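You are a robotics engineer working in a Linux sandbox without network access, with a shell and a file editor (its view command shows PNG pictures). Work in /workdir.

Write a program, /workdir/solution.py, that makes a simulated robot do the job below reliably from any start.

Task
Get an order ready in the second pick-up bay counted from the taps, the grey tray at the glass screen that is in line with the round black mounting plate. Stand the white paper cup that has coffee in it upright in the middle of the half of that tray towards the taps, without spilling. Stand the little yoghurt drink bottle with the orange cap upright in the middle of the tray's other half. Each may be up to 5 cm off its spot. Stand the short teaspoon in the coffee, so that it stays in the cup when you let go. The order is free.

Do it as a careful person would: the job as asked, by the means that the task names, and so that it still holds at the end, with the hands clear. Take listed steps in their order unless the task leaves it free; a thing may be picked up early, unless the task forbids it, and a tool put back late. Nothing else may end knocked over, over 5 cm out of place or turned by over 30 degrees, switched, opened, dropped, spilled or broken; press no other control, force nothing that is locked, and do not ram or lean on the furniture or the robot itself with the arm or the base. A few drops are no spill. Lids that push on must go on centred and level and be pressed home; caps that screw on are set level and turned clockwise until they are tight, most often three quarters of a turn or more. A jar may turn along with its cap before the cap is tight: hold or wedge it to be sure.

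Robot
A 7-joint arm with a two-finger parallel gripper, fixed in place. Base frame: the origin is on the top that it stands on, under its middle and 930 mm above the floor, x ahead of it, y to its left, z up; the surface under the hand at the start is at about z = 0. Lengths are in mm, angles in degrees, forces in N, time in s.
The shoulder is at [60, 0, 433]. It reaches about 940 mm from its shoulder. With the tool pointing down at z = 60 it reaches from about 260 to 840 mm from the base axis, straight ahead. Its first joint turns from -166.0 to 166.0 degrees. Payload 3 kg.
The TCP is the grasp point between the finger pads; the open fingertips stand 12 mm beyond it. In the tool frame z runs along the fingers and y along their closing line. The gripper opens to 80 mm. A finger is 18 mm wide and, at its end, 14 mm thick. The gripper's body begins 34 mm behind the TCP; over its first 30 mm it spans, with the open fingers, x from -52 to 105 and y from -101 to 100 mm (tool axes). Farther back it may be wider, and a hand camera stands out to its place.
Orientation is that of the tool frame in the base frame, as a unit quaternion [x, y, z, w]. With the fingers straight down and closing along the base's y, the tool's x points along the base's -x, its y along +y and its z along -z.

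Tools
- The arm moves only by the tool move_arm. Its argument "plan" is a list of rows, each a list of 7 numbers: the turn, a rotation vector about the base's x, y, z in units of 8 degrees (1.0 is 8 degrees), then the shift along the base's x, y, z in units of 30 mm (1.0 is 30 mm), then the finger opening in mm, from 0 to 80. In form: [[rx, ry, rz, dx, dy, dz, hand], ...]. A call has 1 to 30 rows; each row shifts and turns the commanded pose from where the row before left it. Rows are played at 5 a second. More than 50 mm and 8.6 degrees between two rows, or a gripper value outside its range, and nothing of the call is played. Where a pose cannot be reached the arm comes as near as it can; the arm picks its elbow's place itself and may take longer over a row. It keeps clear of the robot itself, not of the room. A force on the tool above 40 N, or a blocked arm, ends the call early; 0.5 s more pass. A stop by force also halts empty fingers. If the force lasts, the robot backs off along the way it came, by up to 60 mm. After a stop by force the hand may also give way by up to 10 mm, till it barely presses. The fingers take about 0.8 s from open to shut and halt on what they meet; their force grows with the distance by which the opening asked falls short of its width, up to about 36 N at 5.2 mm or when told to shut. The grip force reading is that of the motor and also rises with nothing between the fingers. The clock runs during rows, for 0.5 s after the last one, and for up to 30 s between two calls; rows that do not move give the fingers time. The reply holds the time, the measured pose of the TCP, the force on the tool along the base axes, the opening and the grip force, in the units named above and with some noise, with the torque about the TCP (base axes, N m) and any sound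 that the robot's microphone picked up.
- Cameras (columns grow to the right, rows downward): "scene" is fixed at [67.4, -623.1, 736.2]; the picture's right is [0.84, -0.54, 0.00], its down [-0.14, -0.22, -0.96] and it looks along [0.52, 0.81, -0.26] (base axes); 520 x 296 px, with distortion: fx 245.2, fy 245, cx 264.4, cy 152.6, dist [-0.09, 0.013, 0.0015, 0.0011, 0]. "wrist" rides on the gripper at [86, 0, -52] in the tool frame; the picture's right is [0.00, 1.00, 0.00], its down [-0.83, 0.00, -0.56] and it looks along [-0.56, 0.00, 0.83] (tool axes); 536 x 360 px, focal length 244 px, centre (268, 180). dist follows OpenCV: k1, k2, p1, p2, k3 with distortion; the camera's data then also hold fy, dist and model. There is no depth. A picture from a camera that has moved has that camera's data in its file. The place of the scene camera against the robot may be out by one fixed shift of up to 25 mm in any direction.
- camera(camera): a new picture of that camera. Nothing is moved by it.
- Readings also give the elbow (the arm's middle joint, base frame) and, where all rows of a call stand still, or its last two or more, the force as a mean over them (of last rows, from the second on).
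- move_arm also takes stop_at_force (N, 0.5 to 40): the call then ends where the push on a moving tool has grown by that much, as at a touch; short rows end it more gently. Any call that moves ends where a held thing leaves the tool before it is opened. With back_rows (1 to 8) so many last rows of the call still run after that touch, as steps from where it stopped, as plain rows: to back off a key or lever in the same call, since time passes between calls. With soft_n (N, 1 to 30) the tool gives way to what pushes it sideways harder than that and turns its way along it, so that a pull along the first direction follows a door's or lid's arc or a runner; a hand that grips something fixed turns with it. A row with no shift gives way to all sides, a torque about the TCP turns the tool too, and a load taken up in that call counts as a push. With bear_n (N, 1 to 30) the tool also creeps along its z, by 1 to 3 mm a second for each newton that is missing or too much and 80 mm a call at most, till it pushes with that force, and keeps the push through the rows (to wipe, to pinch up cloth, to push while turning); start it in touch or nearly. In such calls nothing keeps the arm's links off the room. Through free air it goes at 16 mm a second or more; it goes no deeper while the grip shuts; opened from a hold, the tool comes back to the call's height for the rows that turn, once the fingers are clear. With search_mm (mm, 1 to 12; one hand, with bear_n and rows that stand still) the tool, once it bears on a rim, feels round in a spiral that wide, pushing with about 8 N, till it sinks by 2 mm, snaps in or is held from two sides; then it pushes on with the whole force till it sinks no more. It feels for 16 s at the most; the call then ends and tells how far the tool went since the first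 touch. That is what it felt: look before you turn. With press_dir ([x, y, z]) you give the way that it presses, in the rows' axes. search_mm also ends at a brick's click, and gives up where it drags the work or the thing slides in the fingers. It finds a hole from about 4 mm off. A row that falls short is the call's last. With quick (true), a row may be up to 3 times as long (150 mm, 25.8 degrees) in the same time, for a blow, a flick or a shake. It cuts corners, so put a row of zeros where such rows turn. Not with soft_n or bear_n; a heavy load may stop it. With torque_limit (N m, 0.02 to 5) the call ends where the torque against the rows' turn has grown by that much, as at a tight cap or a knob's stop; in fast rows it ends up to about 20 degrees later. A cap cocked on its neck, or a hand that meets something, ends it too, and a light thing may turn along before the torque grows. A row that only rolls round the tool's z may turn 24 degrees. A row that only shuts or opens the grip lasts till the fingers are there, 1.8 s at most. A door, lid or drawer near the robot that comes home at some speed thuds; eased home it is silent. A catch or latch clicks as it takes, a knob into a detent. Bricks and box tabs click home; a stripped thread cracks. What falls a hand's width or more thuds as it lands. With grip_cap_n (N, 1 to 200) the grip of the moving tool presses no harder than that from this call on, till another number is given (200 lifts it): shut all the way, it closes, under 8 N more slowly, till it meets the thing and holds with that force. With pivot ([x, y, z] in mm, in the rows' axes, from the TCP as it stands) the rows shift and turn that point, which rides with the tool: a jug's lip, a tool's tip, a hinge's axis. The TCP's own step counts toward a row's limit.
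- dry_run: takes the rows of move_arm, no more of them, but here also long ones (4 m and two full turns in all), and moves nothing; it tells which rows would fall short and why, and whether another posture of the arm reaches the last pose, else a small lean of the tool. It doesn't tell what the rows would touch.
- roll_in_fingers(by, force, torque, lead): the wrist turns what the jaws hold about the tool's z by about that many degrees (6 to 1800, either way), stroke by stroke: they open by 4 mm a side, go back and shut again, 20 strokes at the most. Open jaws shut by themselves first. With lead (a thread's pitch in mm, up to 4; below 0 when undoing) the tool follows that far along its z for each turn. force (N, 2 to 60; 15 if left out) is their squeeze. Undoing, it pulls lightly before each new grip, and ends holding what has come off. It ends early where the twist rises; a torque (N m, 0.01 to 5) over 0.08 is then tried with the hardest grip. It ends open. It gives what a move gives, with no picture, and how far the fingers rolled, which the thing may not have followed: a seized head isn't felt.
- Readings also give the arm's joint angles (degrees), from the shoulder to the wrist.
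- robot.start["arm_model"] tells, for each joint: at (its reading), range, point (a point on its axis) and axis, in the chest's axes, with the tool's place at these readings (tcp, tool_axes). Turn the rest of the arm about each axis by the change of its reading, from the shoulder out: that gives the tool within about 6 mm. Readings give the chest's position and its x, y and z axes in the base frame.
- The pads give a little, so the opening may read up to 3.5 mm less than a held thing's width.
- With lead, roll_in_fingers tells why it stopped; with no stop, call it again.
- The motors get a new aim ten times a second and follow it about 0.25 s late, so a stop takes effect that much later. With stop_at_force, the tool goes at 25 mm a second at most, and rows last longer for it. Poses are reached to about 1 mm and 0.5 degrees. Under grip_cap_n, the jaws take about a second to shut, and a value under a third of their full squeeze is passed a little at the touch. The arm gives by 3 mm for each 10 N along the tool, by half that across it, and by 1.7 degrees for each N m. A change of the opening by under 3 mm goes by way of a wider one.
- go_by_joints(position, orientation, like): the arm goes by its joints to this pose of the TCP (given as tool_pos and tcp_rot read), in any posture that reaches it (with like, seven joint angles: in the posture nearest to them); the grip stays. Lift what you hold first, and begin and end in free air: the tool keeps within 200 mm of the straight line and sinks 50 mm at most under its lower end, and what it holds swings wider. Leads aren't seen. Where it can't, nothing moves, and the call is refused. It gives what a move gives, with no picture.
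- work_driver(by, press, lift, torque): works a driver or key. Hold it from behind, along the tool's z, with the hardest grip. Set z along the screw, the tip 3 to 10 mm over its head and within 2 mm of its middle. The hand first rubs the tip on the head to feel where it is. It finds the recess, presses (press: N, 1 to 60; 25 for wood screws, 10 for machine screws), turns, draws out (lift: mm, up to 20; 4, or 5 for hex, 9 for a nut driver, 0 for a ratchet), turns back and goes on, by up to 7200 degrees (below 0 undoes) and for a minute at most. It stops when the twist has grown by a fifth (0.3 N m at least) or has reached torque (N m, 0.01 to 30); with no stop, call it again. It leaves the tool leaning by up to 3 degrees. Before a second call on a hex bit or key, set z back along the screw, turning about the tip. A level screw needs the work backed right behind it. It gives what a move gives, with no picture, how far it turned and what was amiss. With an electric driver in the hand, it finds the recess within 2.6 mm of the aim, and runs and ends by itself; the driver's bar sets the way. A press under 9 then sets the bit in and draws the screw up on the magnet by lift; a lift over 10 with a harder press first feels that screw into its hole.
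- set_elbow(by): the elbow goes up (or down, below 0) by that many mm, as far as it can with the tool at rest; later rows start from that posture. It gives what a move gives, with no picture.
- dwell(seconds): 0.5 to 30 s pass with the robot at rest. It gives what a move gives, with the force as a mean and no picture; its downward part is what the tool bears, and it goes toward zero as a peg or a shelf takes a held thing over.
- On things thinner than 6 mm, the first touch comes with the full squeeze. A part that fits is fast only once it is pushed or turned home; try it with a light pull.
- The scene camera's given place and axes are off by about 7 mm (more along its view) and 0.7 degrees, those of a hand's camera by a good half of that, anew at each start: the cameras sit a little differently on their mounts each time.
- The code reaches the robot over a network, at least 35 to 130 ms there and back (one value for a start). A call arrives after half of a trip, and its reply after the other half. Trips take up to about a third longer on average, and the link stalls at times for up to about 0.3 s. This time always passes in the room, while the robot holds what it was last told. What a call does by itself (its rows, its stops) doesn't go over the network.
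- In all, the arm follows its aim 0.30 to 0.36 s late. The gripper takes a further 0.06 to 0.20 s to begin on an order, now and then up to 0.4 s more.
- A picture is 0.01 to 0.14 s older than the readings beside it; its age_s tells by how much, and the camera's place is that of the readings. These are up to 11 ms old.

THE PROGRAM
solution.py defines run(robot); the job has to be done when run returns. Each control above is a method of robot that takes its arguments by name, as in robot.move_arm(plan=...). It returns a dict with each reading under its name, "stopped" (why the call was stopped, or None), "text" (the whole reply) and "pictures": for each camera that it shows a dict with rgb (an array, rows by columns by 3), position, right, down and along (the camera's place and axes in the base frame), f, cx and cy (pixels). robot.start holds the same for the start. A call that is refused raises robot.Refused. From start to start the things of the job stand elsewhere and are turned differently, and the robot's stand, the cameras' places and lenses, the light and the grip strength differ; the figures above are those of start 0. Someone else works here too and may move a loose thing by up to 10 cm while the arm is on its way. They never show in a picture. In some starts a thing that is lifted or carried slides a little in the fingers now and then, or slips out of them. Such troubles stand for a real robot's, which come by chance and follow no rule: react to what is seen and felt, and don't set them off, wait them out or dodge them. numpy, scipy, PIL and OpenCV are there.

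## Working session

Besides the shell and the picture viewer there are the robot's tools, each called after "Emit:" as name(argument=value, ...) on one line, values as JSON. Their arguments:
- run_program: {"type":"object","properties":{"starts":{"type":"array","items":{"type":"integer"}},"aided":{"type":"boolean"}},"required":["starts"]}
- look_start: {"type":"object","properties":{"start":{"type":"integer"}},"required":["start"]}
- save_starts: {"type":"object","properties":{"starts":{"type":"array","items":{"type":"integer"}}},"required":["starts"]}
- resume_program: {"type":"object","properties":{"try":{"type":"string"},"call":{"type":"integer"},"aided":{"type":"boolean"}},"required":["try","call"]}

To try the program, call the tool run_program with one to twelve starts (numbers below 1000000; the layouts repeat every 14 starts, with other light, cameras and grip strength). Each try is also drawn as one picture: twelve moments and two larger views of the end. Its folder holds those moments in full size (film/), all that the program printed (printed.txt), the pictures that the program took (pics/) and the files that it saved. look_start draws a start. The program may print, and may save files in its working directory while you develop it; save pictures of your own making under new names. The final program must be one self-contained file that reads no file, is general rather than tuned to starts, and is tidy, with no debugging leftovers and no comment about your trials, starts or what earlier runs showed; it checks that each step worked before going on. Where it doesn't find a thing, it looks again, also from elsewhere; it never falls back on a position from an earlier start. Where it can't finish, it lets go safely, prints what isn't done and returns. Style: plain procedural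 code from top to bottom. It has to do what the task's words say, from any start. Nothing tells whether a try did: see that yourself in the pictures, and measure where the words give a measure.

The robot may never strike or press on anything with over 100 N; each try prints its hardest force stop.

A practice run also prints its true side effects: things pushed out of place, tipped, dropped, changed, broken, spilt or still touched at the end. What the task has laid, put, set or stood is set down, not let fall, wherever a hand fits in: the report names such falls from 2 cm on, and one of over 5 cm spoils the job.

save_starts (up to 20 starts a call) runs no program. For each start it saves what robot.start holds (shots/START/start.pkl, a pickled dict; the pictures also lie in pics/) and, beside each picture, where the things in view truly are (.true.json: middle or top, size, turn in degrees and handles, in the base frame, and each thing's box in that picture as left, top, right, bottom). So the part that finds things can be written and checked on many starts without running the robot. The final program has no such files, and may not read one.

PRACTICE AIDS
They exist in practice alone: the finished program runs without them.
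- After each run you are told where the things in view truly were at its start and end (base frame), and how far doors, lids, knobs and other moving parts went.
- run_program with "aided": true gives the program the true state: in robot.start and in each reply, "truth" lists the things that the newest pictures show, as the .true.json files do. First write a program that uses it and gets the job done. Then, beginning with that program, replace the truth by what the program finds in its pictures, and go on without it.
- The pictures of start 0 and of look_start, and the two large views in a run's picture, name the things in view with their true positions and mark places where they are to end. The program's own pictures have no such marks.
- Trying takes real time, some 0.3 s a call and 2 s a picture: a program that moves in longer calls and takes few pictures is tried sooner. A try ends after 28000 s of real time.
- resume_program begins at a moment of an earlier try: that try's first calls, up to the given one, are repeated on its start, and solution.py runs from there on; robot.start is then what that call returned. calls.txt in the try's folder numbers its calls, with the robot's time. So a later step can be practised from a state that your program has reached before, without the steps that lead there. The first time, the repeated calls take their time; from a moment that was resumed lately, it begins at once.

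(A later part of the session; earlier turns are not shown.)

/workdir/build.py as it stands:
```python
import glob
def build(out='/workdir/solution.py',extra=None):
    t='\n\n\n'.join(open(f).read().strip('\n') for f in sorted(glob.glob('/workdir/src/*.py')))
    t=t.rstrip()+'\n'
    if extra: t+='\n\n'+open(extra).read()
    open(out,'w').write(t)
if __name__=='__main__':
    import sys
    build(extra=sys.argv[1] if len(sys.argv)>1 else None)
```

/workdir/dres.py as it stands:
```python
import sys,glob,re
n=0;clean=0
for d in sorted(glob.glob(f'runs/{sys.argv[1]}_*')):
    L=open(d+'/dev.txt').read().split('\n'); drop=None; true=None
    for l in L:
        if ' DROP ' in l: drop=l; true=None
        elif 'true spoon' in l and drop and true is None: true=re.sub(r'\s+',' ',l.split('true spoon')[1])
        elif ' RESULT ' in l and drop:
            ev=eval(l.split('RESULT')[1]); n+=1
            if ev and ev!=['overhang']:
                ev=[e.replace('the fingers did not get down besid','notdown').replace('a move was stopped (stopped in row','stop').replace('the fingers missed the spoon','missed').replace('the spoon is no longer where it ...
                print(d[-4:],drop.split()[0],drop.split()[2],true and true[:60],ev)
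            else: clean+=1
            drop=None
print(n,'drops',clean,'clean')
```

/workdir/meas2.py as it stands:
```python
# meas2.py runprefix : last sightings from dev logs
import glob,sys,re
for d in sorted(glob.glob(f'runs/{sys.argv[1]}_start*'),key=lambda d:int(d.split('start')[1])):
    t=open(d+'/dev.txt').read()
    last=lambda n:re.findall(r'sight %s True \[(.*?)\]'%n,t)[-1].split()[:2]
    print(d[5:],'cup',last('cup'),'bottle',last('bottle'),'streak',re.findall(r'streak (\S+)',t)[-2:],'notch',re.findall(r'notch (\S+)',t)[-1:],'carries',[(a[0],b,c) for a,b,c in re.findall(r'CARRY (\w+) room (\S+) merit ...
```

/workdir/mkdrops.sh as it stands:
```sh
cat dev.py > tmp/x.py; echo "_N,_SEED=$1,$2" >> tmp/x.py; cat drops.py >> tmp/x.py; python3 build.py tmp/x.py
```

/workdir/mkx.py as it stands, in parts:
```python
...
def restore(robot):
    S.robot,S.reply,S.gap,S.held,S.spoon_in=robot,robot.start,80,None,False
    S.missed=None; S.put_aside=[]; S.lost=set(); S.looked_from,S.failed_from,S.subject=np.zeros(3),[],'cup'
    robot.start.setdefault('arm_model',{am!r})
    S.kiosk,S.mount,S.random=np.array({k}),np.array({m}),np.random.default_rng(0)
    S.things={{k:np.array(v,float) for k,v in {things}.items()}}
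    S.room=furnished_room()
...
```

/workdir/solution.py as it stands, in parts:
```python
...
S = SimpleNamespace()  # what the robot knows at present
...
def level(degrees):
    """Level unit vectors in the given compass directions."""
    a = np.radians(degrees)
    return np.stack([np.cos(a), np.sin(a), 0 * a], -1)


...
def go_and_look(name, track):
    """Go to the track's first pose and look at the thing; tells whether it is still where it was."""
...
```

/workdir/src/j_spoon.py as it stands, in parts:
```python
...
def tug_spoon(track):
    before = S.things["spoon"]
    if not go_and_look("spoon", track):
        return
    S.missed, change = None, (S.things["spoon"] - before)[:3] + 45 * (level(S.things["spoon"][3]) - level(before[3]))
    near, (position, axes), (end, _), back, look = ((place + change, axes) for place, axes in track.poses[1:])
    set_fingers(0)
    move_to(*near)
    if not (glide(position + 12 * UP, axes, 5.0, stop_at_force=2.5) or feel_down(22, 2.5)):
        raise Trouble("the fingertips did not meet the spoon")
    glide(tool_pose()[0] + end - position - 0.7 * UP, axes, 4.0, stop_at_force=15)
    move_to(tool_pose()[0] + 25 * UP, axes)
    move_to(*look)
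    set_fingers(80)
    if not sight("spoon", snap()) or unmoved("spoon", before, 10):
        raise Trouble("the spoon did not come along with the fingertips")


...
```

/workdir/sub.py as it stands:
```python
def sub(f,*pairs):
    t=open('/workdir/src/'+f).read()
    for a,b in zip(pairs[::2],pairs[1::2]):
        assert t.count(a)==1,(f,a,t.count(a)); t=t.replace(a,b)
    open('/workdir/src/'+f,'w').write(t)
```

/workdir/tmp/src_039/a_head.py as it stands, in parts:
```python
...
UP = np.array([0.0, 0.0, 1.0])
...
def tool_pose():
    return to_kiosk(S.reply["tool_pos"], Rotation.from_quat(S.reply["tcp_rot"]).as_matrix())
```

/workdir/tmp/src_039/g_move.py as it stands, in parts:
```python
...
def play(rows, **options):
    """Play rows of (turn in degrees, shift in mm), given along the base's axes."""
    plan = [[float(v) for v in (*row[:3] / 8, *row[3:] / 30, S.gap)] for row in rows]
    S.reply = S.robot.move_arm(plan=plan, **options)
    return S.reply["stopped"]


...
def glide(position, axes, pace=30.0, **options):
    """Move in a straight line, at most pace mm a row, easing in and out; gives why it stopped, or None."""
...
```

Emit:
resume_program(try="041_start5012", call=31, aided=true)

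```text
start 5012: the program ran to its end; ended at 347 s after 166 calls; force stops 0; side effects: none; picture: runs/048_start5012/film.png
truly, at the start (base frame, mm): large paper cup middle [827.0, 144.0, 59.0], turned 38.0 degrees; second pick-up bay top [471.0, 512.0, 4.0], turned 135.0 degrees; yoghurt drink middle [504.0, 292.0, 52.0], turned -124.0 degrees; teaspoon middle [278.0, 455.0, 7.0], turned -24.0 degrees; small paper cup middle [54.0, 543.0, 79.0], turned 135.0 degrees
truly, at the end (base frame, mm): 
(3, 0, 0, 45, 4) touch 9.5 sink 0.8 hand 30 spoon 32 turn 2 [-0.9, -1.0, 3.1] None
(6, 0, 0, 45, 4) touch 10.1 sink 2.2 hand 29 spoon 28 turn 3 [-0.5, -3.3, 6.8] None
(12, 0, 0, 45, 4) touch 11.2 sink 2.1 hand 31 spoon 27 turn -2 [-0.3, -4.2, 11.3] None
(1.5, 0, 0, 45, 4) touch 10.9 sink 4.9 hand 30 spoon -1 turn 1 [0.6, 0.3, -0.8] None
4 no plan
(3, 0, -20, 47, 4) touch 5.8 sink -0.2 hand 31 spoon 31 turn 1 [0.7, 1.6, 3.1] None
(3, 20, 0, 47, 4) touch 7.2 sink 4.9 hand 30 spoon 2 turn -4 [0.1, 0.9, 0.2] None
(6, 20, 0, 47, 4) touch 5.8 sink 0.0 hand 29 spoon 29 turn -0 [0.5, 1.8, 4.3] None
(3, 0, 0, 15, 4) touch 14.6 sink 0.4 hand 30 spoon 25 turn 5 [-1.0, -0.1, 3.3] None
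(6, 0, 0, 15, 4) touch 14.6 sink 0.6 hand 29 spoon 29 turn 0 [-0.1, -2.5, 6.4] None
10 no plan
(3, 0, 0, 45, 1.5) touch 9.0 sink 0.4 hand 31 spoon 32 turn -0 [1.4, 0.3, 3.3] None
(6, 0, 0, 25, 4) touch 14.7 sink 0.4 hand 31 spoon 30 turn 1 [0.1, -1.9, 5.9] None
```

```bash
cd /workdir; python3 - <<'E'
from sub import sub
sub('j_spoon.py','''    glide(tool_pose()[0] + end - position - 0.7 * UP, axes, 4.0, stop_at_force=15)
''','''    push = {"bear_n": 6, "press_dir": [0, 0, -1]}
    play(np.zeros((5, 6)), **push)
    glide(tool_pose()[0] + end - position, axes, 3.0, **push)
''')
E
f(){ awk -v a=$2 -v b=$3 '$1>=a && $1<=b' runs/047_start$1/dev.txt | grep -v "travel\|WITHDRAW\|STOP.*changed\| snap \|overhangs\|true sp\|sight" | sed 's/ q \[.*\] lift.*//; s/ q \[[^]]*\]//; s/  */ /g' | cut -c1-95; }; f 5020 262 300|head -8; echo; f 5023 185 215|head -5; echo; f 5022 384 450 | head -8; sh mkdrops.sh 16 1
```

```text
265 CARRY spoon along 8 depth 2.7 room 10 merit -2 p [ 142. -254. 23.] head 113 tilt 20
284 feel True [140.0, -256.2, 26.2]
287 shut 0.0 31.4 [ 140. -257. 27.]
287 TROUBLE the fingers missed the spoon

200 feel True [-116.0, -207.3, 23.0]
203 shut 0.3 27.5 [-117. -207. 25.]
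203 TROUBLE the fingers missed the spoon

384 at [ 78. -97. 66.] 4.3 [-0.5, -0.1, -0.4] [ 47. 56. 26. 97. -17. 40. -26.]
384 RESULT ['TUG', 'the spoon did not come along with ', 'TUG', 'the spoon did not come along w
384 DROP tray [ 85. -102. 45. 149.] r-R 112
405 CARRY spoon along -5 depth 10.7 room 18 merit 40 p [ 97. -124. 12.] head 146 tilt 0
420 TROUBLE a move was stopped (stopped in row 5: the force on the tool changed by as much as w
435 CARRY spoon along -5 depth 10.7 room 18 merit 29 p [ 97. -124. 12.] head 146 tilt 0
447 TROUBLE a move was stopped (stopped in row 5: the force on the tool changed by as much as w
```

Emit:
run_program(starts=[5020,5023,5013,5022,5015,5016], aided=true)

```text
start 5020: the program ran to its end; ended at 1045 s after 506 calls; force stops 1, the hardest at 40 N; side effects: none; picture: runs/049_start5020/film.png
truly, at the start (base frame, mm): 
truly, at the end (base frame, mm): large paper cup middle [880.0, -74.0, 55.0], turned -30.0 degrees; second pick-up bay top [471.0, 512.0, 4.0], turned 135.0 degrees; yoghurt drink middle [601.0, 303.0, 52.0], turned -56.0 degrees; teaspoon middle [332.0, 359.0, 15.0], turned 36.0 degrees; lid middle [601.0, 303.0, 102.0], turned -56.0 degrees; second hatch shutter middle [533.0, 573.0, 79.0], slid to 0.0 (shut 0.0, open 158.0); small paper cup middle [54.0, 543.0, 79.0], turned 135.0 degrees; small paper cup middle [-68.0, 419.0, 71.0], turned -90.0 degrees; small paper cup middle [-68.0, 419.0, 79.0], turned -158.0 degrees
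truly, parts that move: second hatch shutter slides from 0 (shut) to 158 (open) mm: 0 at the start, 0 to 0 on the way, 0 at the end

start 5023: the program ran to its end; ended at 913 s after 466 calls; force stops 1, the hardest at 40 N; side effects: none; picture: runs/049_start5023/film.png
truly, at the start (base frame, mm): 
truly, at the end (base frame, mm): 
truly, parts that move: second hatch shutter slides from 0 (shut) to 158 (open) mm: 0 at the start, 0 to 0 on the way, 0 at the end

start 5013: the program ran to its end; ended at 1302 s after 632 calls; force stops 1, the hardest at 40 N; side effects: none; picture: runs/049_start5013/film.png
truly, at the start (base frame, mm): large paper cup middle [159.0, -834.0, 59.0], turned -145.0 degrees; second pick-up bay top [547.0, -436.0, 4.0], turned 45.0 degrees; yoghurt drink middle [136.0, -655.0, 52.0], turned -38.0 degrees; teaspoon middle [482.0, -300.0, 7.0], turned -174.0 degrees; clear plastic cup middle [146.0, -474.0, 85.0], turned 135.0 degrees; clear plastic cup middle [146.0, -474.0, 77.0], turned -157.0 degrees; clear plastic cup middle [146.0, -474.0, 69.0], turned -90.0 degrees; clear plastic cup middle [146.0, -474.0, 61.0], turned -22.0 degrees; second hatch shutter middle [609.0, -498.0, 79.0], slid to 0.0 (shut 0.0, open 158.0)
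truly, at the end (base frame, mm): 
truly, parts that move: second hatch shutter slides from 0 (shut) to 158 (open) mm: 0 at the start, 0 to 0 on the way, 0 at the end

start 5022: the program ran to its end; ended at 1185 s after 548 calls; force stops 1, the hardest at 40 N; side effects: none; picture: runs/049_start5022/film.png
truly, at the start (base frame, mm): 
truly, at the end (base frame, mm): large paper cup middle [774.0, 100.0, 55.0], turned -39.0 degrees; second pick-up bay top [259.0, 724.0, 4.0], turned 135.0 degrees; yoghurt drink middle [505.0, 307.0, 52.0], turned 111.0 degrees; teaspoon middle [98.0, 634.0, 7.0], turned 150.0 degrees; small paper cup middle [-158.0, 755.0, 79.0], turned 135.0 degrees; clear plastic cup middle [297.0, 322.0, 61.0], turned 67.0 degrees; clear plastic cup middle [297.0, 322.0, 69.0], turned 0.0 degrees; clear plastic cup middle [297.0, 322.0, 77.0], turned -68.0 degrees; clear plastic cup middle [297.0, 322.0, 85.0], turned -135.0 degrees; small paper cup middle [-280.0, 631.0, 71.0], turned -90.0 degrees; small paper cup middle [-280.0, 631.0, 79.0], turned -158.0 degrees
truly, parts that move: second hatch shutter slides from 0 (shut) to 158 (open) mm: 0 at the start, 0 to 0 on the way, 0 at the end; third hatch shutter slides from 0 (shut) to 158 (open) mm: 0 at the start, 0 to 0 on the way, 0 at the end

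start 5015: the program ran to its end; ended at 1196 s after 562 calls; force stops 0; side effects: none; picture: runs/049_start5015/film.png
truly, at the start (base frame, mm): 
truly, at the end (base frame, mm): second pick-up bay top [471.0, 512.0, 4.0], turned 135.0 degrees; yoghurt drink middle [407.0, 229.0, 52.0], turned 32.0 degrees; teaspoon middle [394.0, 449.0, 8.0], turned 131.0 degrees; second hatch shutter middle [533.0, 573.0, 79.0], slid to 0.0 (shut 0.0, open 158.0); small paper cup middle [54.0, 543.0, 79.0], turned 135.0 degrees; clear plastic cup middle [509.0, 110.0, 77.0], turned -68.0 degrees; clear plastic cup middle [509.0, 110.0, 85.0], turned -135.0 degrees
truly, parts that move: second hatch shutter slides from 0 (shut) to 158 (open) mm: 0 at the start, 0 to 0 on the way, 0 at the end; third hatch shutter slides from 0 (shut) to 158 (open) mm: 0 at the start, 0 to 0 on the way, 0 at the end

start 5016: the program ran to its end; ended at 1111 s after 542 calls; force stops 1, the hardest at 40 N; side effects: none; picture: runs/049_start5016/film.png
truly, at the start (base frame, mm): 
truly, at the end (base frame, mm): large paper cup middle [686.0, 298.0, 55.0], turned -82.0 degrees; second pick-up bay top [471.0, 512.0, 4.0], turned 135.0 degrees; yoghurt drink middle [592.0, 209.0, 52.0], turned 163.0 degrees; teaspoon middle [318.0, 395.0, 7.0], turned -37.0 degrees; second hatch shutter middle [533.0, 573.0, 79.0], slid to 0.0 (shut 0.0, open 158.0); lid middle [592.0, 209.0, 102.0], turned 163.0 degrees; clear plastic cup middle [509.0, 110.0, 61.0], turned 67.0 degrees; clear plastic cup middle [509.0, 110.0, 69.0], turned 0.0 degrees; clear plastic cup middle [509.0, 110.0, 77.0], turned -68.0 degrees; clear plastic cup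 middle [509.0, 110.0, 85.0], turned -135.0 degrees; small paper cup middle [-68.0, 419.0, 79.0], turned -158.0 degrees; cup drawer middle [-45.0, 167.0, -118.0], slid to 0.0 (shut 0.0, open 360.0)
truly, parts that move: second hatch shutter slides from 0 (shut) to 158 (open) mm: 0 at the start, 0 to 0 on the way, 0 at the end; cup drawer slides from 0 (shut) to 360 (open) mm: 0 at the start, 0 to 0 on the way, 0 at the end; third hatch shutter slides from 0 (shut) to 158 (open) mm: 0 at the start, 0 to 0 on the way, 0 at the end
```

```bash
cd /workdir; python3 dres.py 049; grep -H "STOP" runs/049_*/dev.txt | grep -v "changed by as much\|held thing" | cut -c15-140
```

```text
5013 108 tray  [ -26. -125. 7.] yaw 21 tilt 18 [-4.0, 19.0] ['gone']
5013 241 tray  [ 84. -101. 7.] yaw 346 tilt 13 [-3.0, 18.0] ['missed', 'TUG']
5013 650 rim  [ 43. -180. 9.] yaw 126 tilt 176 [-3.0, 20.0] ['missed', 'TUG']
5013 763 along  [ -56. -199. 8.] yaw 186 tilt 176 [-3.0, 19.0] ['missed', 'TUG']
5013 908 rim None ['missed', 'TUG']
5013 1039 rim  [-128. -229. 8.] yaw 205 tilt 176 [-3.0, 19.0] ['TUG', 'missed', 'TUG', 'TUG']
5013 1177 along  [ 40. -183. 8.] yaw 154 tilt 176 [-3.0, 19.0] ['missed', 'TUG']
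5015 99 along  [ -58. -163. 7.] yaw 190 tilt 18 [-4.0, 19.0] ['TUG', 'slip']
5015 275 along  [-112. -203. 8.] yaw 207 tilt 176 [-3.0, 19.0] ['missed', 'TUG']
5015 606 rim  [-125. -268. 24.] yaw 299 tilt 176 [13.0, 35.0] ['overhang', 'slip', 'missed', 'TUG']
5015 786 rim  [ 56. -208. 24.] yaw 254 tilt 176 [13.0, 35.0] ['missed']
5015 913 rim  [ -83. -193. 8.] yaw 203 tilt 176 [-3.0, 19.0] ['missed', 'TUG']
5016 128 rim None ['missed', 'TUG']
5016 602 along  [-101. -200. 7.] yaw 207 tilt 18 [-4.0, 19.0] ['slip', 'TUG']
5016 769 rim  [ 68. -210. 7.] yaw 340 tilt 0 [0.0, 14.0] ['missed', 'TUG']
5016 875 along None ['missed', 'TUG']
5016 990 along  [ 17. -154. 7.] yaw 348 tilt 13 [-3.0, 18.0] ['TUG']
5020 209 rim  [ 14. -179. 12.] yaw 115 tilt 173 [-3.0, 28.0] ['missed', 'TUG']
5020 539 along  [ -38. -182. 7.] yaw 200 tilt 5 [-1.0, 15.0] ['TUG', 'the fingertips did not meet the sp']
5020 621 rim  [ 6. -203. 17.] yaw 236 tilt 20 [-5.0, 38.0] ['missed', 'overhang']
5020 702 along  [ 80. -172. 7.] yaw 350 tilt 13 [-3.0, 18.0] ['missed', 'TUG']
5020 824 rim None ['TUG']
5022 120 rim  [ -46. -182. 7.] yaw 177 tilt 18 [-4.0, 19.0] ['slip', 'missed', 'TUG']
5022 414 rim None ['TUG']
5022 672 along  [-169. -208. 7.] yaw 52 tilt 5 [-1.0, 15.0] ['gone', 'gone', 'missed', 'TUG']
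5022 1098 along  [-123. -184. 7.] yaw 213 tilt 18 [-4.0, 19.0] ['TUG']
5023 476 rim None ['missed']
5023 610 rim None ['missed']
5023 843 rim  [ 30. -152. 7.] yaw 351 tilt 13 [-3.0, 18.0] ['TUG']
96 drops 67 clean
5013/dev.txt:284 STOP stopped in row 2: the force on the tool passed its limit at 40 [ 80. -99.  26.] 
5016/dev.txt:206 STOP stopped in row 14: the force on the tool passed its limit at 4 [ 151. -186.   25.] 
5020/dev.txt:377 STOP stopped in row 1: the force on the tool passed its limit at 40 [-148. -264.   27.] 
5022/dev.txt:108 STOP stopped in row 1: the force on the tool passed its limit at 40 [  47. -201.   28.] 
5023/dev.txt:240 STOP stopped in row 8: the force on the tool passed its limit at 40 [ -28. -190.   25.] 
```

```bash
cd /workdir; python3 build.py; awk 'length>120{print FILENAME": "FNR}' src/*.py; grep -c "GAVE UP\|LOST" runs/049_*/dev.txt; grep -m1 -A2 " kiosk " runs/049_start5015/dev.txt | head -2 | cut -c1-260; awk '$1>=275 && $1<=300' runs/049_start5015/dev.txt | grep "true spoon\|sight\|DROP" | cut -c1-110; awk '$2>285 && $2<300' runs/049_start5015/calls.txt | grep camera; awk '$1>=558 && $1<=559' runs/045_start5020/dev.txt | grep "true spoon" | cut -c1-110;  awk '$2>555 && $2<560' runs/045_start5020/calls.txt | grep camera
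```

```text
runs/049_start5013/dev.txt:0
runs/049_start5015/dev.txt:0
runs/049_start5016/dev.txt:0
runs/049_start5020/dev.txt:0
runs/049_start5022/dev.txt:0
runs/049_start5023/dev.txt:0
17 kiosk [470.0, 512.0, -44.8] [0.7, 0.6, 6.3, 0.4, -0.0, -0.4] {'cup': array([240., -35.,   0.,   0.]), 'bottle': array([ 153., -244.,    0.,    0.]), 'spoon': array([-185., -167.,    0.,  258.])}
17 CARRY spoon along -5 depth 10.7 room 18 merit 40 p [-184. -162.   12.] head 78 tilt 0 q [ 66.  26.   7. 126.  -6.  28.  43.] lift 31.0 goal [ -84. -249.   16.  301.]
275 DROP along [-106. -216.   26.  222.] r-R 10
291 sight spoon True [-109. -201.    0.  211.]
137 290.8 s camera
289 557.8 s camera
```

```bash
cd /workdir; cat > tmp/body.py <<'E'
_run=run
def run(robot):
    globals()['find_kiosk']=lambda:restore(robot)
    _run(robot)
E
python3 mkx.py tmp/body.py 049_start5015 "{'cup':[240,-35,0,0],'bottle':[153,-244,0,0],'spoon':[-109,-201,0,211]}"
```

```text
(no output)
```

Emit:
resume_program(try="049_start5015", call=137, aided=true)

```text
start 5015: the program ran to its end; ended at 595 s after 133 calls; force stops 0; side effects: none; picture: runs/050_start5015/film.png
truly, at the start (base frame, mm): 
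truly, at the end (base frame, mm): large paper cup middle [494.0, 458.0, 59.0], turned 171.0 degrees; second pick-up bay top [471.0, 512.0, 4.0], turned 135.0 degrees; yoghurt drink middle [417.0, 537.0, 56.0], turned -68.0 degrees; teaspoon middle [479.0, 450.0, 75.0], turned 37.0 degrees; lid middle [417.0, 537.0, 106.0], turned -68.0 degrees; second hatch shutter middle [533.0, 573.0, 79.0], slid to 0.0 (shut 0.0, open 158.0); clear plastic cup middle [509.0, 110.0, 85.0], turned -135.0 degrees; clear plastic cup middle [509.0, 110.0, 77.0], turned -68.0 degrees; small paper cup middle [54.0, 543.0, 79.0], turned 135.0 degrees; clear plastic cup middle [509.0, 110.0, 69.0], turned 0.0 degrees; clear plastic cup middle [509.0, 110.0, 61.0], turned 67.0 degrees
truly, parts that move: second hatch shutter slides from 0 (shut) to 158 (open) mm: 0 at the start, 0 to 0 on the way, 0 at the end
Trouble: the fingers missed the spoon.
The order is ready.
```

```bash
cd /workdir; python3 mkx.py tmp/body.py 045_start5020 "{'cup':[704,-125,0,0],'bottle':[240,-56,0,0],'spoon':[-144,-270,16,275]}"
```

```text
(no output)
```

Emit:
resume_program(try="045_start5020", call=289, aided=true)

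```text
start 5020: the program ran to its end; ended at 857 s after 140 calls; force stops 1, the hardest at 40 N; side effects: none; picture: runs/051_start5020/film.png
truly, at the start (base frame, mm): 
truly, at the end (base frame, mm): large paper cup middle [490.0, 463.0, 59.0], turned 40.0 degrees; second pick-up bay top [471.0, 512.0, 4.0], turned 135.0 degrees; yoghurt drink middle [416.0, 536.0, 56.0], turned -25.0 degrees; teaspoon middle [469.0, 446.0, 79.0], turned 48.0 degrees; lid middle [416.0, 536.0, 106.0], turned -25.0 degrees; second hatch shutter middle [533.0, 573.0, 79.0], slid to 0.0 (shut 0.0, open 158.0); clear plastic cup middle [509.0, 110.0, 85.0], turned -135.0 degrees; small paper cup middle [54.0, 543.0, 79.0], turned 135.0 degrees; clear plastic cup middle [509.0, 110.0, 77.0], turned -68.0 degrees; clear plastic cup middle [509.0, 110.0, 69.0], turned 0.0 degrees; clear plastic cup middle [509.0, 110.0, 61.0], turned 67.0 degrees
truly, parts that move: second hatch shutter slides from 0 (shut) to 158 (open) mm: 0 at the start, 0 to 0 on the way, 0 at the end; first hatch shutter slides from 0 (shut) to 158 (open) mm: 0 at the start, 0 to 0 on the way, 0 at the end; third hatch shutter slides from 0 (shut) to 158 (open) mm: 0 at the start, 0 to 0 on the way, 0 at the end
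Trouble: the fingers missed the spoon.
The order is ready.
```

```bash
cd /workdir; python3 build.py dev.py; cp -r src tmp/src_052; tail -c 300 solution.py
```

```text
or t in _T[0] or []:
        if 'spoon' in t['name']: _say('   true spoon',to_kiosk(t['centre'],np.eye(3))[0],'yaw %.0f'%((t['yaw']-S.kiosk[2])%360),'tilt',t.get('tilt'),t.get('foot_top_z'))
_wrap('snap',after=_snap1)
_wrap('tug_spoon',before=lambda t:_say('TUG',_tr(t),t.poses[3][0]-t.poses[2][0]))
```

Emit:
run_program(starts=[5012,312,318,402,36,405,5019,411,403,401])

```text
start 5012: the program ran to its end; ended at 318 s after 157 calls; force stops 0; side effects: none; picture: runs/052_start5012/film.png
truly, at the start (base frame, mm): large paper cup middle [827.0, 144.0, 59.0], turned 38.0 degrees; second pick-up bay top [471.0, 512.0, 4.0], turned 135.0 degrees; yoghurt drink middle [504.0, 292.0, 52.0], turned -124.0 degrees; teaspoon middle [278.0, 455.0, 7.0], turned -24.0 degrees; small paper cup middle [54.0, 543.0, 79.0], turned 135.0 degrees
truly, at the end (base frame, mm): large paper cup middle [490.0, 461.0, 59.0], turned 40.0 degrees; second pick-up bay top [471.0, 512.0, 4.0], turned 135.0 degrees; yoghurt drink middle [419.0, 535.0, 56.0], turned -115.0 degrees; teaspoon middle [501.0, 476.0, 75.0], turned -126.0 degrees; lid middle [419.0, 535.0, 106.0], turned -115.0 degrees; second hatch shutter middle [533.0, 573.0, 79.0], slid to 0.0 (shut 0.0, open 158.0); small paper cup middle [54.0, 543.0, 79.0], turned 135.0 degrees
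truly, parts that move: second hatch shutter slides from 0 (shut) to 158 (open) mm: 0 at the start, 0 to 0 on the way, 0 at the end
Trouble: the bottle could not be carried on (stopped in row 4: the force on the tool changed by as much as was asked; the commanded pose now lies on the row's line, as far along as the tool got).
The order is ready.

start 312: the program ran to its end; ended at 393 s after 193 calls; force stops 0; side effects: none; picture: runs/052_start312/film.png
truly, at the start (base frame, mm): large paper cup middle [686.0, 298.0, 55.0], turned -82.0 degrees; second pick-up bay top [471.0, 512.0, 4.0], turned 135.0 degrees; yoghurt drink middle [592.0, 209.0, 52.0], turned 163.0 degrees; teaspoon middle [274.0, 475.0, 7.0], turned -37.0 degrees; small paper cup middle [54.0, 543.0, 79.0], turned 135.0 degrees
truly, at the end (base frame, mm): large paper cup middle [490.0, 461.0, 59.0], turned -55.0 degrees; second pick-up bay top [471.0, 512.0, 4.0], turned 135.0 degrees; yoghurt drink middle [420.0, 537.0, 56.0], turned 165.0 degrees; teaspoon middle [503.0, 474.0, 75.0], turned -134.0 degrees; lid middle [420.0, 537.0, 106.0], turned 165.0 degrees; second hatch shutter middle [533.0, 573.0, 79.0], slid to 0.0 (shut 0.0, open 158.0); clear plastic cup middle [509.0, 110.0, 85.0], turned -135.0 degrees; clear plastic cup middle [509.0, 110.0, 77.0], turned -68.0 degrees; clear plastic cup middle [509.0, 110.0, 69.0], turned 0.0 degrees; clear plastic cup middle [509.0, 110.0, 61.0], turned 67.0 degrees; small paper cup middle [54.0, 543.0, 79.0], turned 135.0 degrees
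truly, parts that move: second hatch shutter slides from 0 (shut) to 158 (open) mm: 0 at the start, 0 to 0 on the way, 0 at the end
Trouble: the bottle could not be carried on (stopped in row 7: the force on the tool changed by as much as was asked; the commanded pose now lies on the row's line, as far along as the tool got).
Trouble: the cup slipped out of the fingers.
Trouble: the cup could not be carried on (stopped in row 5: the force on the tool changed by as much as was asked; the commanded pose now lies on the row's line, as far along as the tool got).
The order is ready.

start 318: the program ran to its end; ended at 273 s after 107 calls; force stops 0; side effects: none; picture: runs/052_start318/film.png
truly, at the start (base frame, mm): 
truly, at the end (base frame, mm): 
truly, parts that move: second hatch shutter slides from 0 (shut) to 158 (open) mm: 0 at the start, 0 to 0 on the way, 0 at the end
The order is ready.

start 402: the program ran to its end; ended at 423 s after 199 calls; force stops 0; side effects: none; picture: runs/052_start402/film.png
truly, at the start (base frame, mm): 
truly, at the end (base frame, mm): large paper cup middle [278.0, 682.0, 59.0], turned 19.0 degrees; yoghurt drink middle [208.0, 750.0, 56.0], turned 2.0 degrees; teaspoon middle [300.0, 704.0, 80.0], turned -146.0 degrees; lid middle [208.0, 750.0, 106.0], turned 2.0 degrees; second hatch shutter middle [321.0, 786.0, 79.0], slid to 0.0 (shut 0.0, open 158.0); clear plastic cup middle [297.0, 322.0, 85.0], turned -135.0 degrees; small paper cup middle [-158.0, 755.0, 79.0], turned 135.0 degrees
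truly, parts that move: second hatch shutter slides from 0 (shut) to 158 (open) mm: 0 at the start, 0 to 0 on the way, 0 at the end
Trouble: the bottle could not be carried on (stopped in row 2: the force on the tool changed by as much as was asked; the commanded pose now lies on the row's line, as far along as the tool got).
Trouble: the spoon is no longer where it was.
The order is ready.

start 36: the program ran to its end; ended at 272 s after 118 calls; force stops 0; side effects: none; picture: runs/052_start36/film.png
truly, at the start (base frame, mm): large paper cup middle [880.0, -74.0, 55.0], turned -30.0 degrees; second pick-up bay top [471.0, 512.0, 4.0], turned 135.0 degrees; yoghurt drink middle [601.0, 303.0, 52.0], turned -56.0 degrees; teaspoon middle [209.0, 477.0, 7.0], turned -47.0 degrees; small paper cup middle [54.0, 543.0, 79.0], turned 135.0 degrees; small paper cup middle [-68.0, 419.0, 79.0], turned -158.0 degrees; small paper cup middle [-68.0, 419.0, 71.0], turned -90.0 degrees; clear plastic cup middle [509.0, 110.0, 85.0], turned -135.0 degrees; lid middle [601.0, 303.0, 102.0], turned -56.0 degrees; clear plastic cup middle [509.0, 110.0, 77.0], turned -68.0 degrees; clear plastic cup middle [509.0, 110.0, 69.0], turned 0.0 degrees; clear plastic cup middle [509.0, 110.0, 61.0], turned 67.0 degrees; second hatch shutter middle [533.0, 573.0, 79.0], slid to 0.0 (shut 0.0, open 158.0)
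truly, at the end (base frame, mm): large paper cup middle [490.0, 462.0, 59.0], turned 41.0 degrees; second pick-up bay top [471.0, 512.0, 4.0], turned 135.0 degrees; yoghurt drink middle [416.0, 536.0, 56.0], turned -25.0 degrees; teaspoon middle [502.0, 475.0, 75.0], turned -134.0 degrees; lid middle [416.0, 536.0, 106.0], turned -25.0 degrees; second hatch shutter middle [533.0, 573.0, 79.0], slid to 0.0 (shut 0.0, open 158.0); clear plastic cup middle [509.0, 110.0, 85.0], turned -135.0 degrees; clear plastic cup middle [509.0, 110.0, 77.0], turned -68.0 degrees; clear plastic cup middle [509.0, 110.0, 69.0], turned 0.0 degrees; clear plastic cup middle [509.0, 110.0, 61.0], turned 67.0 degrees; small paper cup middle [54.0, 543.0, 79.0], turned 135.0 degrees
truly, parts that move: second hatch shutter slides from 0 (shut) to 158 (open) mm: 0 at the start, 0 to 0 on the way, 0 at the end
The order is ready.

start 405: the program ran to its end; ended at 482 s after 220 calls; force stops 0; side effects: none; picture: runs/052_start405/film.png
truly, at the start (base frame, mm): 
truly, at the end (base frame, mm): large paper cup middle [671.0, 79.0, 59.0], turned 1.0 degrees; second pick-up bay top [695.0, 129.0, 4.0], turned 90.0 degrees; yoghurt drink middle [675.0, 182.0, 56.0], turned -123.0 degrees; teaspoon middle [683.0, 78.0, 73.0], turned -175.0 degrees; lid middle [675.0, 182.0, 106.0], turned -123.0 degrees; second hatch shutter middle [782.0, 129.0, 79.0], slid to 0.0 (shut 0.0, open 158.0); clear plastic cup middle [438.0, -182.0, 85.0], turned -180.0 degrees; clear plastic cup middle [438.0, -182.0, 77.0], turned -112.0 degrees; clear plastic cup middle [438.0, -182.0, 69.0], turned -45.0 degrees; clear plastic cup middle [438.0, -182.0, 61.0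], turned 23.0 degrees
truly, parts that move: second hatch shutter slides from 0 (shut) to 158 (open) mm: 0 at the start, 0 to 0 on the way, 0 at the end; third hatch shutter slides from 0 (shut) to 158 (open) mm: 0 at the start, 0 to 0 on the way, 0 at the end
Trouble: the spoon slipped out of the fingers.
Trouble: the spoon could not be carried on (stopped in row 4: the force on the tool changed by as much as was asked; the commanded pose now lies on the row's line, as far along as the tool got).
The order is ready.

start 5019: the program ran to its end; ended at 355 s after 158 calls; force stops 0; side effects: none; picture: runs/052_start5019/film.png
truly, at the start (base frame, mm): 
truly, at the end (base frame, mm): large paper cup middle [279.0, 532.0, 59.0], turned -145.0 degrees; second pick-up bay top [259.0, 582.0, 4.0], turned 135.0 degrees; yoghurt drink middle [207.0, 608.0, 56.0], turned 55.0 degrees; teaspoon middle [289.0, 548.0, 75.0], turned -125.0 degrees; lid middle [207.0, 608.0, 106.0], turned 55.0 degrees; second hatch shutter middle [321.0, 644.0, 79.0], slid to 0.0 (shut 0.0, open 158.0); clear plastic cup middle [297.0, 181.0, 85.0], turned -135.0 degrees; clear plastic cup middle [297.0, 181.0, 77.0], turned -68.0 degrees; clear plastic cup middle [297.0, 181.0, 69.0], turned 0.0 degrees; clear plastic cup middle [297.0, 181.0, 61.0], turned 67.0 degrees
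truly, parts that move: second hatch shutter slides from 0 (shut) to 158 (open) mm: 0 at the start, 0 to 0 on the way, 0 at the end
Trouble: the cup could not be carried on (stopped in row 6: the force on the tool changed by as much as was asked; the commanded pose now lies on the row's line, as far along as the tool got).
The order is ready.

start 411: the program ran to its end; ended at 417 s after 194 calls; force stops 0; side effects: none; picture: runs/052_start411/film.png
truly, at the start (base frame, mm): 
truly, at the end (base frame, mm): large paper cup middle [455.0, 505.0, 59.0], turned -71.0 degrees; second pick-up bay top [436.0, 547.0, 4.0], turned 135.0 degrees; yoghurt drink middle [385.0, 573.0, 56.0], turned 169.0 degrees; teaspoon middle [474.0, 520.0, 77.0], turned -134.0 degrees; lid middle [385.0, 573.0, 106.0], turned 169.0 degrees; second hatch shutter middle [498.0, 609.0, 79.0], slid to 0.0 (shut 0.0, open 158.0); clear plastic cup middle [474.0, 146.0, 85.0], turned -135.0 degrees; clear plastic cup middle [474.0, 146.0, 77.0], turned -68.0 degrees; clear plastic cup middle [474.0, 146.0, 69.0], turned 0.0 degrees; clear plastic cup middle [474.0, 146.0, 61.0], turned 67.0 degrees
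truly, parts that move: second hatch shutter slides from 0 (shut) to 158 (open) mm: 0 at the start, 0 to 0 on the way, 0 at the end
Trouble: the spoon slipped out of the fingers.
Trouble: the spoon slipped out of the fingers.
The order is ready.

start 403: the program ran to its end; ended at 259 s after 108 calls; force stops 0; side effects: none; picture: runs/052_start403/film.png
truly, at the start (base frame, mm): large paper cup middle [915.0, -47.0, 55.0], turned -26.0 degrees; second pick-up bay top [471.0, 512.0, 4.0], turned 135.0 degrees; yoghurt drink middle [643.0, 313.0, 52.0], turned -27.0 degrees; teaspoon middle [421.0, 361.0, 9.0], turned -147.0 degrees; second hatch shutter middle [533.0, 573.0, 79.0], slid to 0.0 (shut 0.0, open 158.0)
truly, at the end (base frame, mm): large paper cup middle [490.0, 469.0, 59.0], turned 27.0 degrees; second pick-up bay top [471.0, 512.0, 4.0], turned 135.0 degrees; yoghurt drink middle [418.0, 536.0, 56.0], turned -17.0 degrees; teaspoon middle [502.0, 482.0, 75.0], turned -132.0 degrees; lid middle [418.0, 536.0, 106.0], turned -17.0 degrees; second hatch shutter middle [533.0, 573.0, 79.0], slid to 0.0 (shut 0.0, open 158.0); clear plastic cup middle [509.0, 110.0, 85.0], turned -135.0 degrees; clear plastic cup middle [509.0, 110.0, 77.0], turned -68.0 degrees; clear plastic cup middle [509.0, 110.0, 69.0], turned 0.0 degrees; clear plastic cup middle [509.0, 110.0, 61.0], turned 67.0 degrees; small paper cup middle [54.0, 543.0, 79.0], turned 135.0 degrees
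truly, parts that move: second hatch shutter slides from 0 (shut) to 158 (open) mm: 0 at the start, 0 to 0 on the way, 0 at the end; first hatch shutter slides from 0 (shut) to 158 (open) mm: 0 at the start, 0 to 0 on the way, 0 at the end
The order is ready.

start 401: the program ran to its end; ended at 433 s after 218 calls; force stops 0; side effects: none; picture: runs/052_start401/film.png
truly, at the start (base frame, mm): 
truly, at the end (base frame, mm): 
truly, parts that move: second hatch shutter slides from 0 (shut) to 158 (open) mm: 0 at the start, 0 to 0 on the way, 0 at the end; first hatch shutter slides from 0 (shut) to 158 (open) mm: 0 at the start, 0 to 0 on the way, 0 at the end; cold brew tap turns from 0 (shut) to 48 (open) degrees: 0 at the start, 0 to 0 on the way, 0 at the end; iced tea tap turns from 0 (shut) to 48 (open) degrees: 0 at the start, 0 to 0 on the way, 0 at the end
Trouble: the spoon slipped out of the fingers.
Trouble: the spoon slipped out of the fingers.
The order is ready.
```

```bash
cd /workdir; python3 meas2.py 052 | cut -c1-95; python3 build.py; python3 - <<'E'
import ast,re,collections
t=open('solution.py').read(); L=t.split('\n')
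print(len(L),'lines; long:',[i+1 for i,l in enumerate(L) if len(l)>120],'ws:',[i+1 for i,l in enumerate(L) if l!=l.rstrip()])
tree=ast.parse(t)
names=collections.Counter(n.id for n in ast.walk(tree) if isinstance(n,ast.Name) and isinstance(n.ctx,ast.Load))
top=[]
for n in tree.body:
    if isinstance(n,(ast.FunctionDef,ast.ClassDef)): top.append(n.name)
    elif isinstance(n,ast.Assign): top+=[x.id for tg in n.targets for x in ast.walk(tg) if isinstance(x,ast.Name)]
    elif isinstance(n,(ast.Import,ast.ImportFrom)): top+=[a.asname or a.name for a in n.names]
print('unused top:',[x for x in top if not names[x]],'dups',[x for x,c in collections.Counter(top).items() if c>1])
import builtins
for f in tree.body:
    if isinstance(f,ast.FunctionDef):
        st={n.id for n in ast.walk(f) if isinstance(n,ast.Name) and isinstance(n.ctx,ast.Store)}|{a.arg for a in ast.walk(f) if isinstance(a,ast.arg)}
        st|={n.name for n in ast.walk(f) if isinstance(n,(ast.FunctionDef,ast.ExceptHandler)) and n is not f and n.name}
        ld={n.id for n in ast.walk(f) if isinstance(n,ast.Name) and isinstance(n.ctx,ast.Load)}
        if st-ld-{'_'}: print(f.name,'unused',st-ld-{'_'})
        if ld-st-set(top)-set(dir(builtins)): print(f.name,'undefined',ld-st-set(top)-set(dir(builtins)))
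print([(i+1,l) for i,l in enumerate(L) if re.search(r'open\(|pickle|truth|json|imwrite|start \d|debug|trial',l)])
E
cp solution.py tmp/final_candidate_2.py; md5sum solution.py; sed -n '/^def plan_tug/,/^def stand_spoon/p' solution.py
```

```text
052_start36 cup ['48.', '-22.'] bottle ['-56.', '-21.'] streak ['16.1'] notch [] carries []
052_start312 cup ['49.', '-22.'] bottle ['-55.', '-18.'] streak ['14.7'] notch [] carries []
052_start318 cup ['48.', '-23.'] bottle ['-56.', '-22.'] streak ['17.0'] notch [] carries []
052_start401 cup ['45.', '-21.'] bottle ['-54.', '-20.'] streak ['0.0', '12.4'] notch ['0.12'] 
052_start402 cup ['43.', '-16.'] bottle ['-55.', '-17.'] streak ['6.7', '6.5'] notch ['0.42'] c
052_start403 cup ['44.', '-17.'] bottle ['-55.', '-21.'] streak ['14.5'] notch [] carries []
052_start405 cup ['49.', '-24.'] bottle ['-53.', '-20.'] streak ['0.0', '17.5'] notch ['0.11'] 
052_start411 cup ['43.', '-16.'] bottle ['-55.', '-18.'] streak ['0.9', '11.0'] notch ['0.19'] 
052_start5012 cup ['48.', '-22.'] bottle ['-54.', '-21.'] streak ['14.6'] notch [] carries []
052_start5019 cup ['50.', '-22.'] bottle ['-55.', '-20.'] streak ['14.6'] notch [] carries []
1544 lines; long: [] ws: []
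unused top: [] dups []
tug_spoon unused {'back'}
[]
9509acbc7335dabf0ca69afad3d2d6aa  solution.py
def plan_tug():
    """A way to draw the spoon clear of the edges beside it, with the shut fingertips pressed into its bowl."""
    pose, field = S.things["spoon"], room_with(without("spoon"))
    line = pose[:3] + np.linspace(-65, 65, 8)[:, None] * level(pose[3])
    bowl = standing(pose[:3] + 45 * level(pose[3]))
    free = field[:, :, int((bowl[2] + 9 - ROOM_LOW[2]) / CELL)] > 0
    edges = CELL * cv2.distanceTransform(free.astype(np.uint8), cv2.DIST_L2, 5)[..., None]
    tracks = []
    for shift in np.vstack([ring(length, 0, 16) for length in (35, 55)]):
        rooms = room_round(edges, (line + np.linspace(0, 1, 9)[:, None, None] * shift)[..., None, :], 0)
        gain = np.minimum(rooms[-1], 45).mean() - np.minimum(rooms[0], 45).mean()
        if gain < 5 or (rooms < np.minimum(rooms[0], 20) - 4).any():
            continue
        for side, swing, pitch in product((90, -90), (0, 25, -25), (0, 15, 30)):
            axes = tool_axes(pose[3] + side + swing, pitch)
            position = bowl + 2 * unit(shift) + 9 * UP - 12 * axes[:, 2]
            cost = abs(swing) / 5 + pitch / 5 + np.linalg.norm(shift) / 10 - gain + max(shift[1] + pose[1] + 100, 0) / 8
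            poses = way_in(position, axes) + way_in(position + shift, axes)[::-1]
            tracks.append(make_track(poses, cost + 8 * failures_from(poses[0])))
    return best_track(tracks, [(80, False, 0), (0, False, 0), (0, False, 10), (0, False, 10), (0, False, 0)], field)


def tug_spoon(track):
    before = S.things["spoon"]
    if not go_and_look("spoon", track):
        return
    S.missed, change = None, (S.things["spoon"] - before)[:3] + 45 * (level(S.things["spoon"][3]) - level(before[3]))
    near, (position, axes), (end, _), back, look = ((place + change, axes) for place, axes in track.poses[1:])
    set_fingers(0)
    move_to(*near)
    if not (glide(position + 12 * UP, axes, 5.0, stop_at_force=2.5) or feel_down(22, 2.5)):
        raise Trouble("the fingertips did not meet the spoon")
    push = {"bear_n": 6, "press_dir": [0, 0, -1]}
    play(np.zeros((5, 6)), **push)
    glide(tool_pose()[0] + end - position, axes, 3.0, **push)
    move_to(tool_pose()[0] + 25 * UP, axes)
    move_to(*look)
    set_fingers(80)
    if not sight("spoon", snap()) or unmoved("spoon", before, 10):
        raise Trouble("the spoon did not come along with the fingertips")


def stand_spoon(track):
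```

```bash
cd /workdir; python3 - <<'E'
from sub import sub
sub('j_spoon.py','''def tug_spoon(track):
    before = S.things["spoon"]
    if not go_and_look("spoon", track):
        return
    S.missed, change = None, (S.things["spoon"] - before)[:3] + 45 * (level(S.things["spoon"][3]) - level(before[3]))
    near, (position, axes), (end, _), back, look = ((place + change, axes) for place, axes in track.poses[1:])
''','''def tug_spoon(track):
    """Draw the spoon into the open as planned, and look whether it has come along."""
    before = S.things["spoon"]
    if not go_and_look("spoon", track):
        return
    S.missed = None
    change = (S.things["spoon"] - before)[:3] + 45 * (level(S.things["spoon"][3]) - level(before[3]))
    near, (position, axes), (end, _), _, look = ((place + change, frame) for place, frame in track.poses[1:])
''')
E
python3 build.py; python3 -c "import solution"; awk 'length>120' solution.py; cp solution.py tmp/final_candidate_2.py; md5sum solution.py; tail -5 solution.py
```

```text
4be80eebe2f033ce28ec1f7709177133  solution.py
    try:
        withdraw()
    except (Trouble, robot.Refused) as trouble:
        print(f"Trouble: {trouble}.")
    print("Not done:", ", ".join(left_to_do()))
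```

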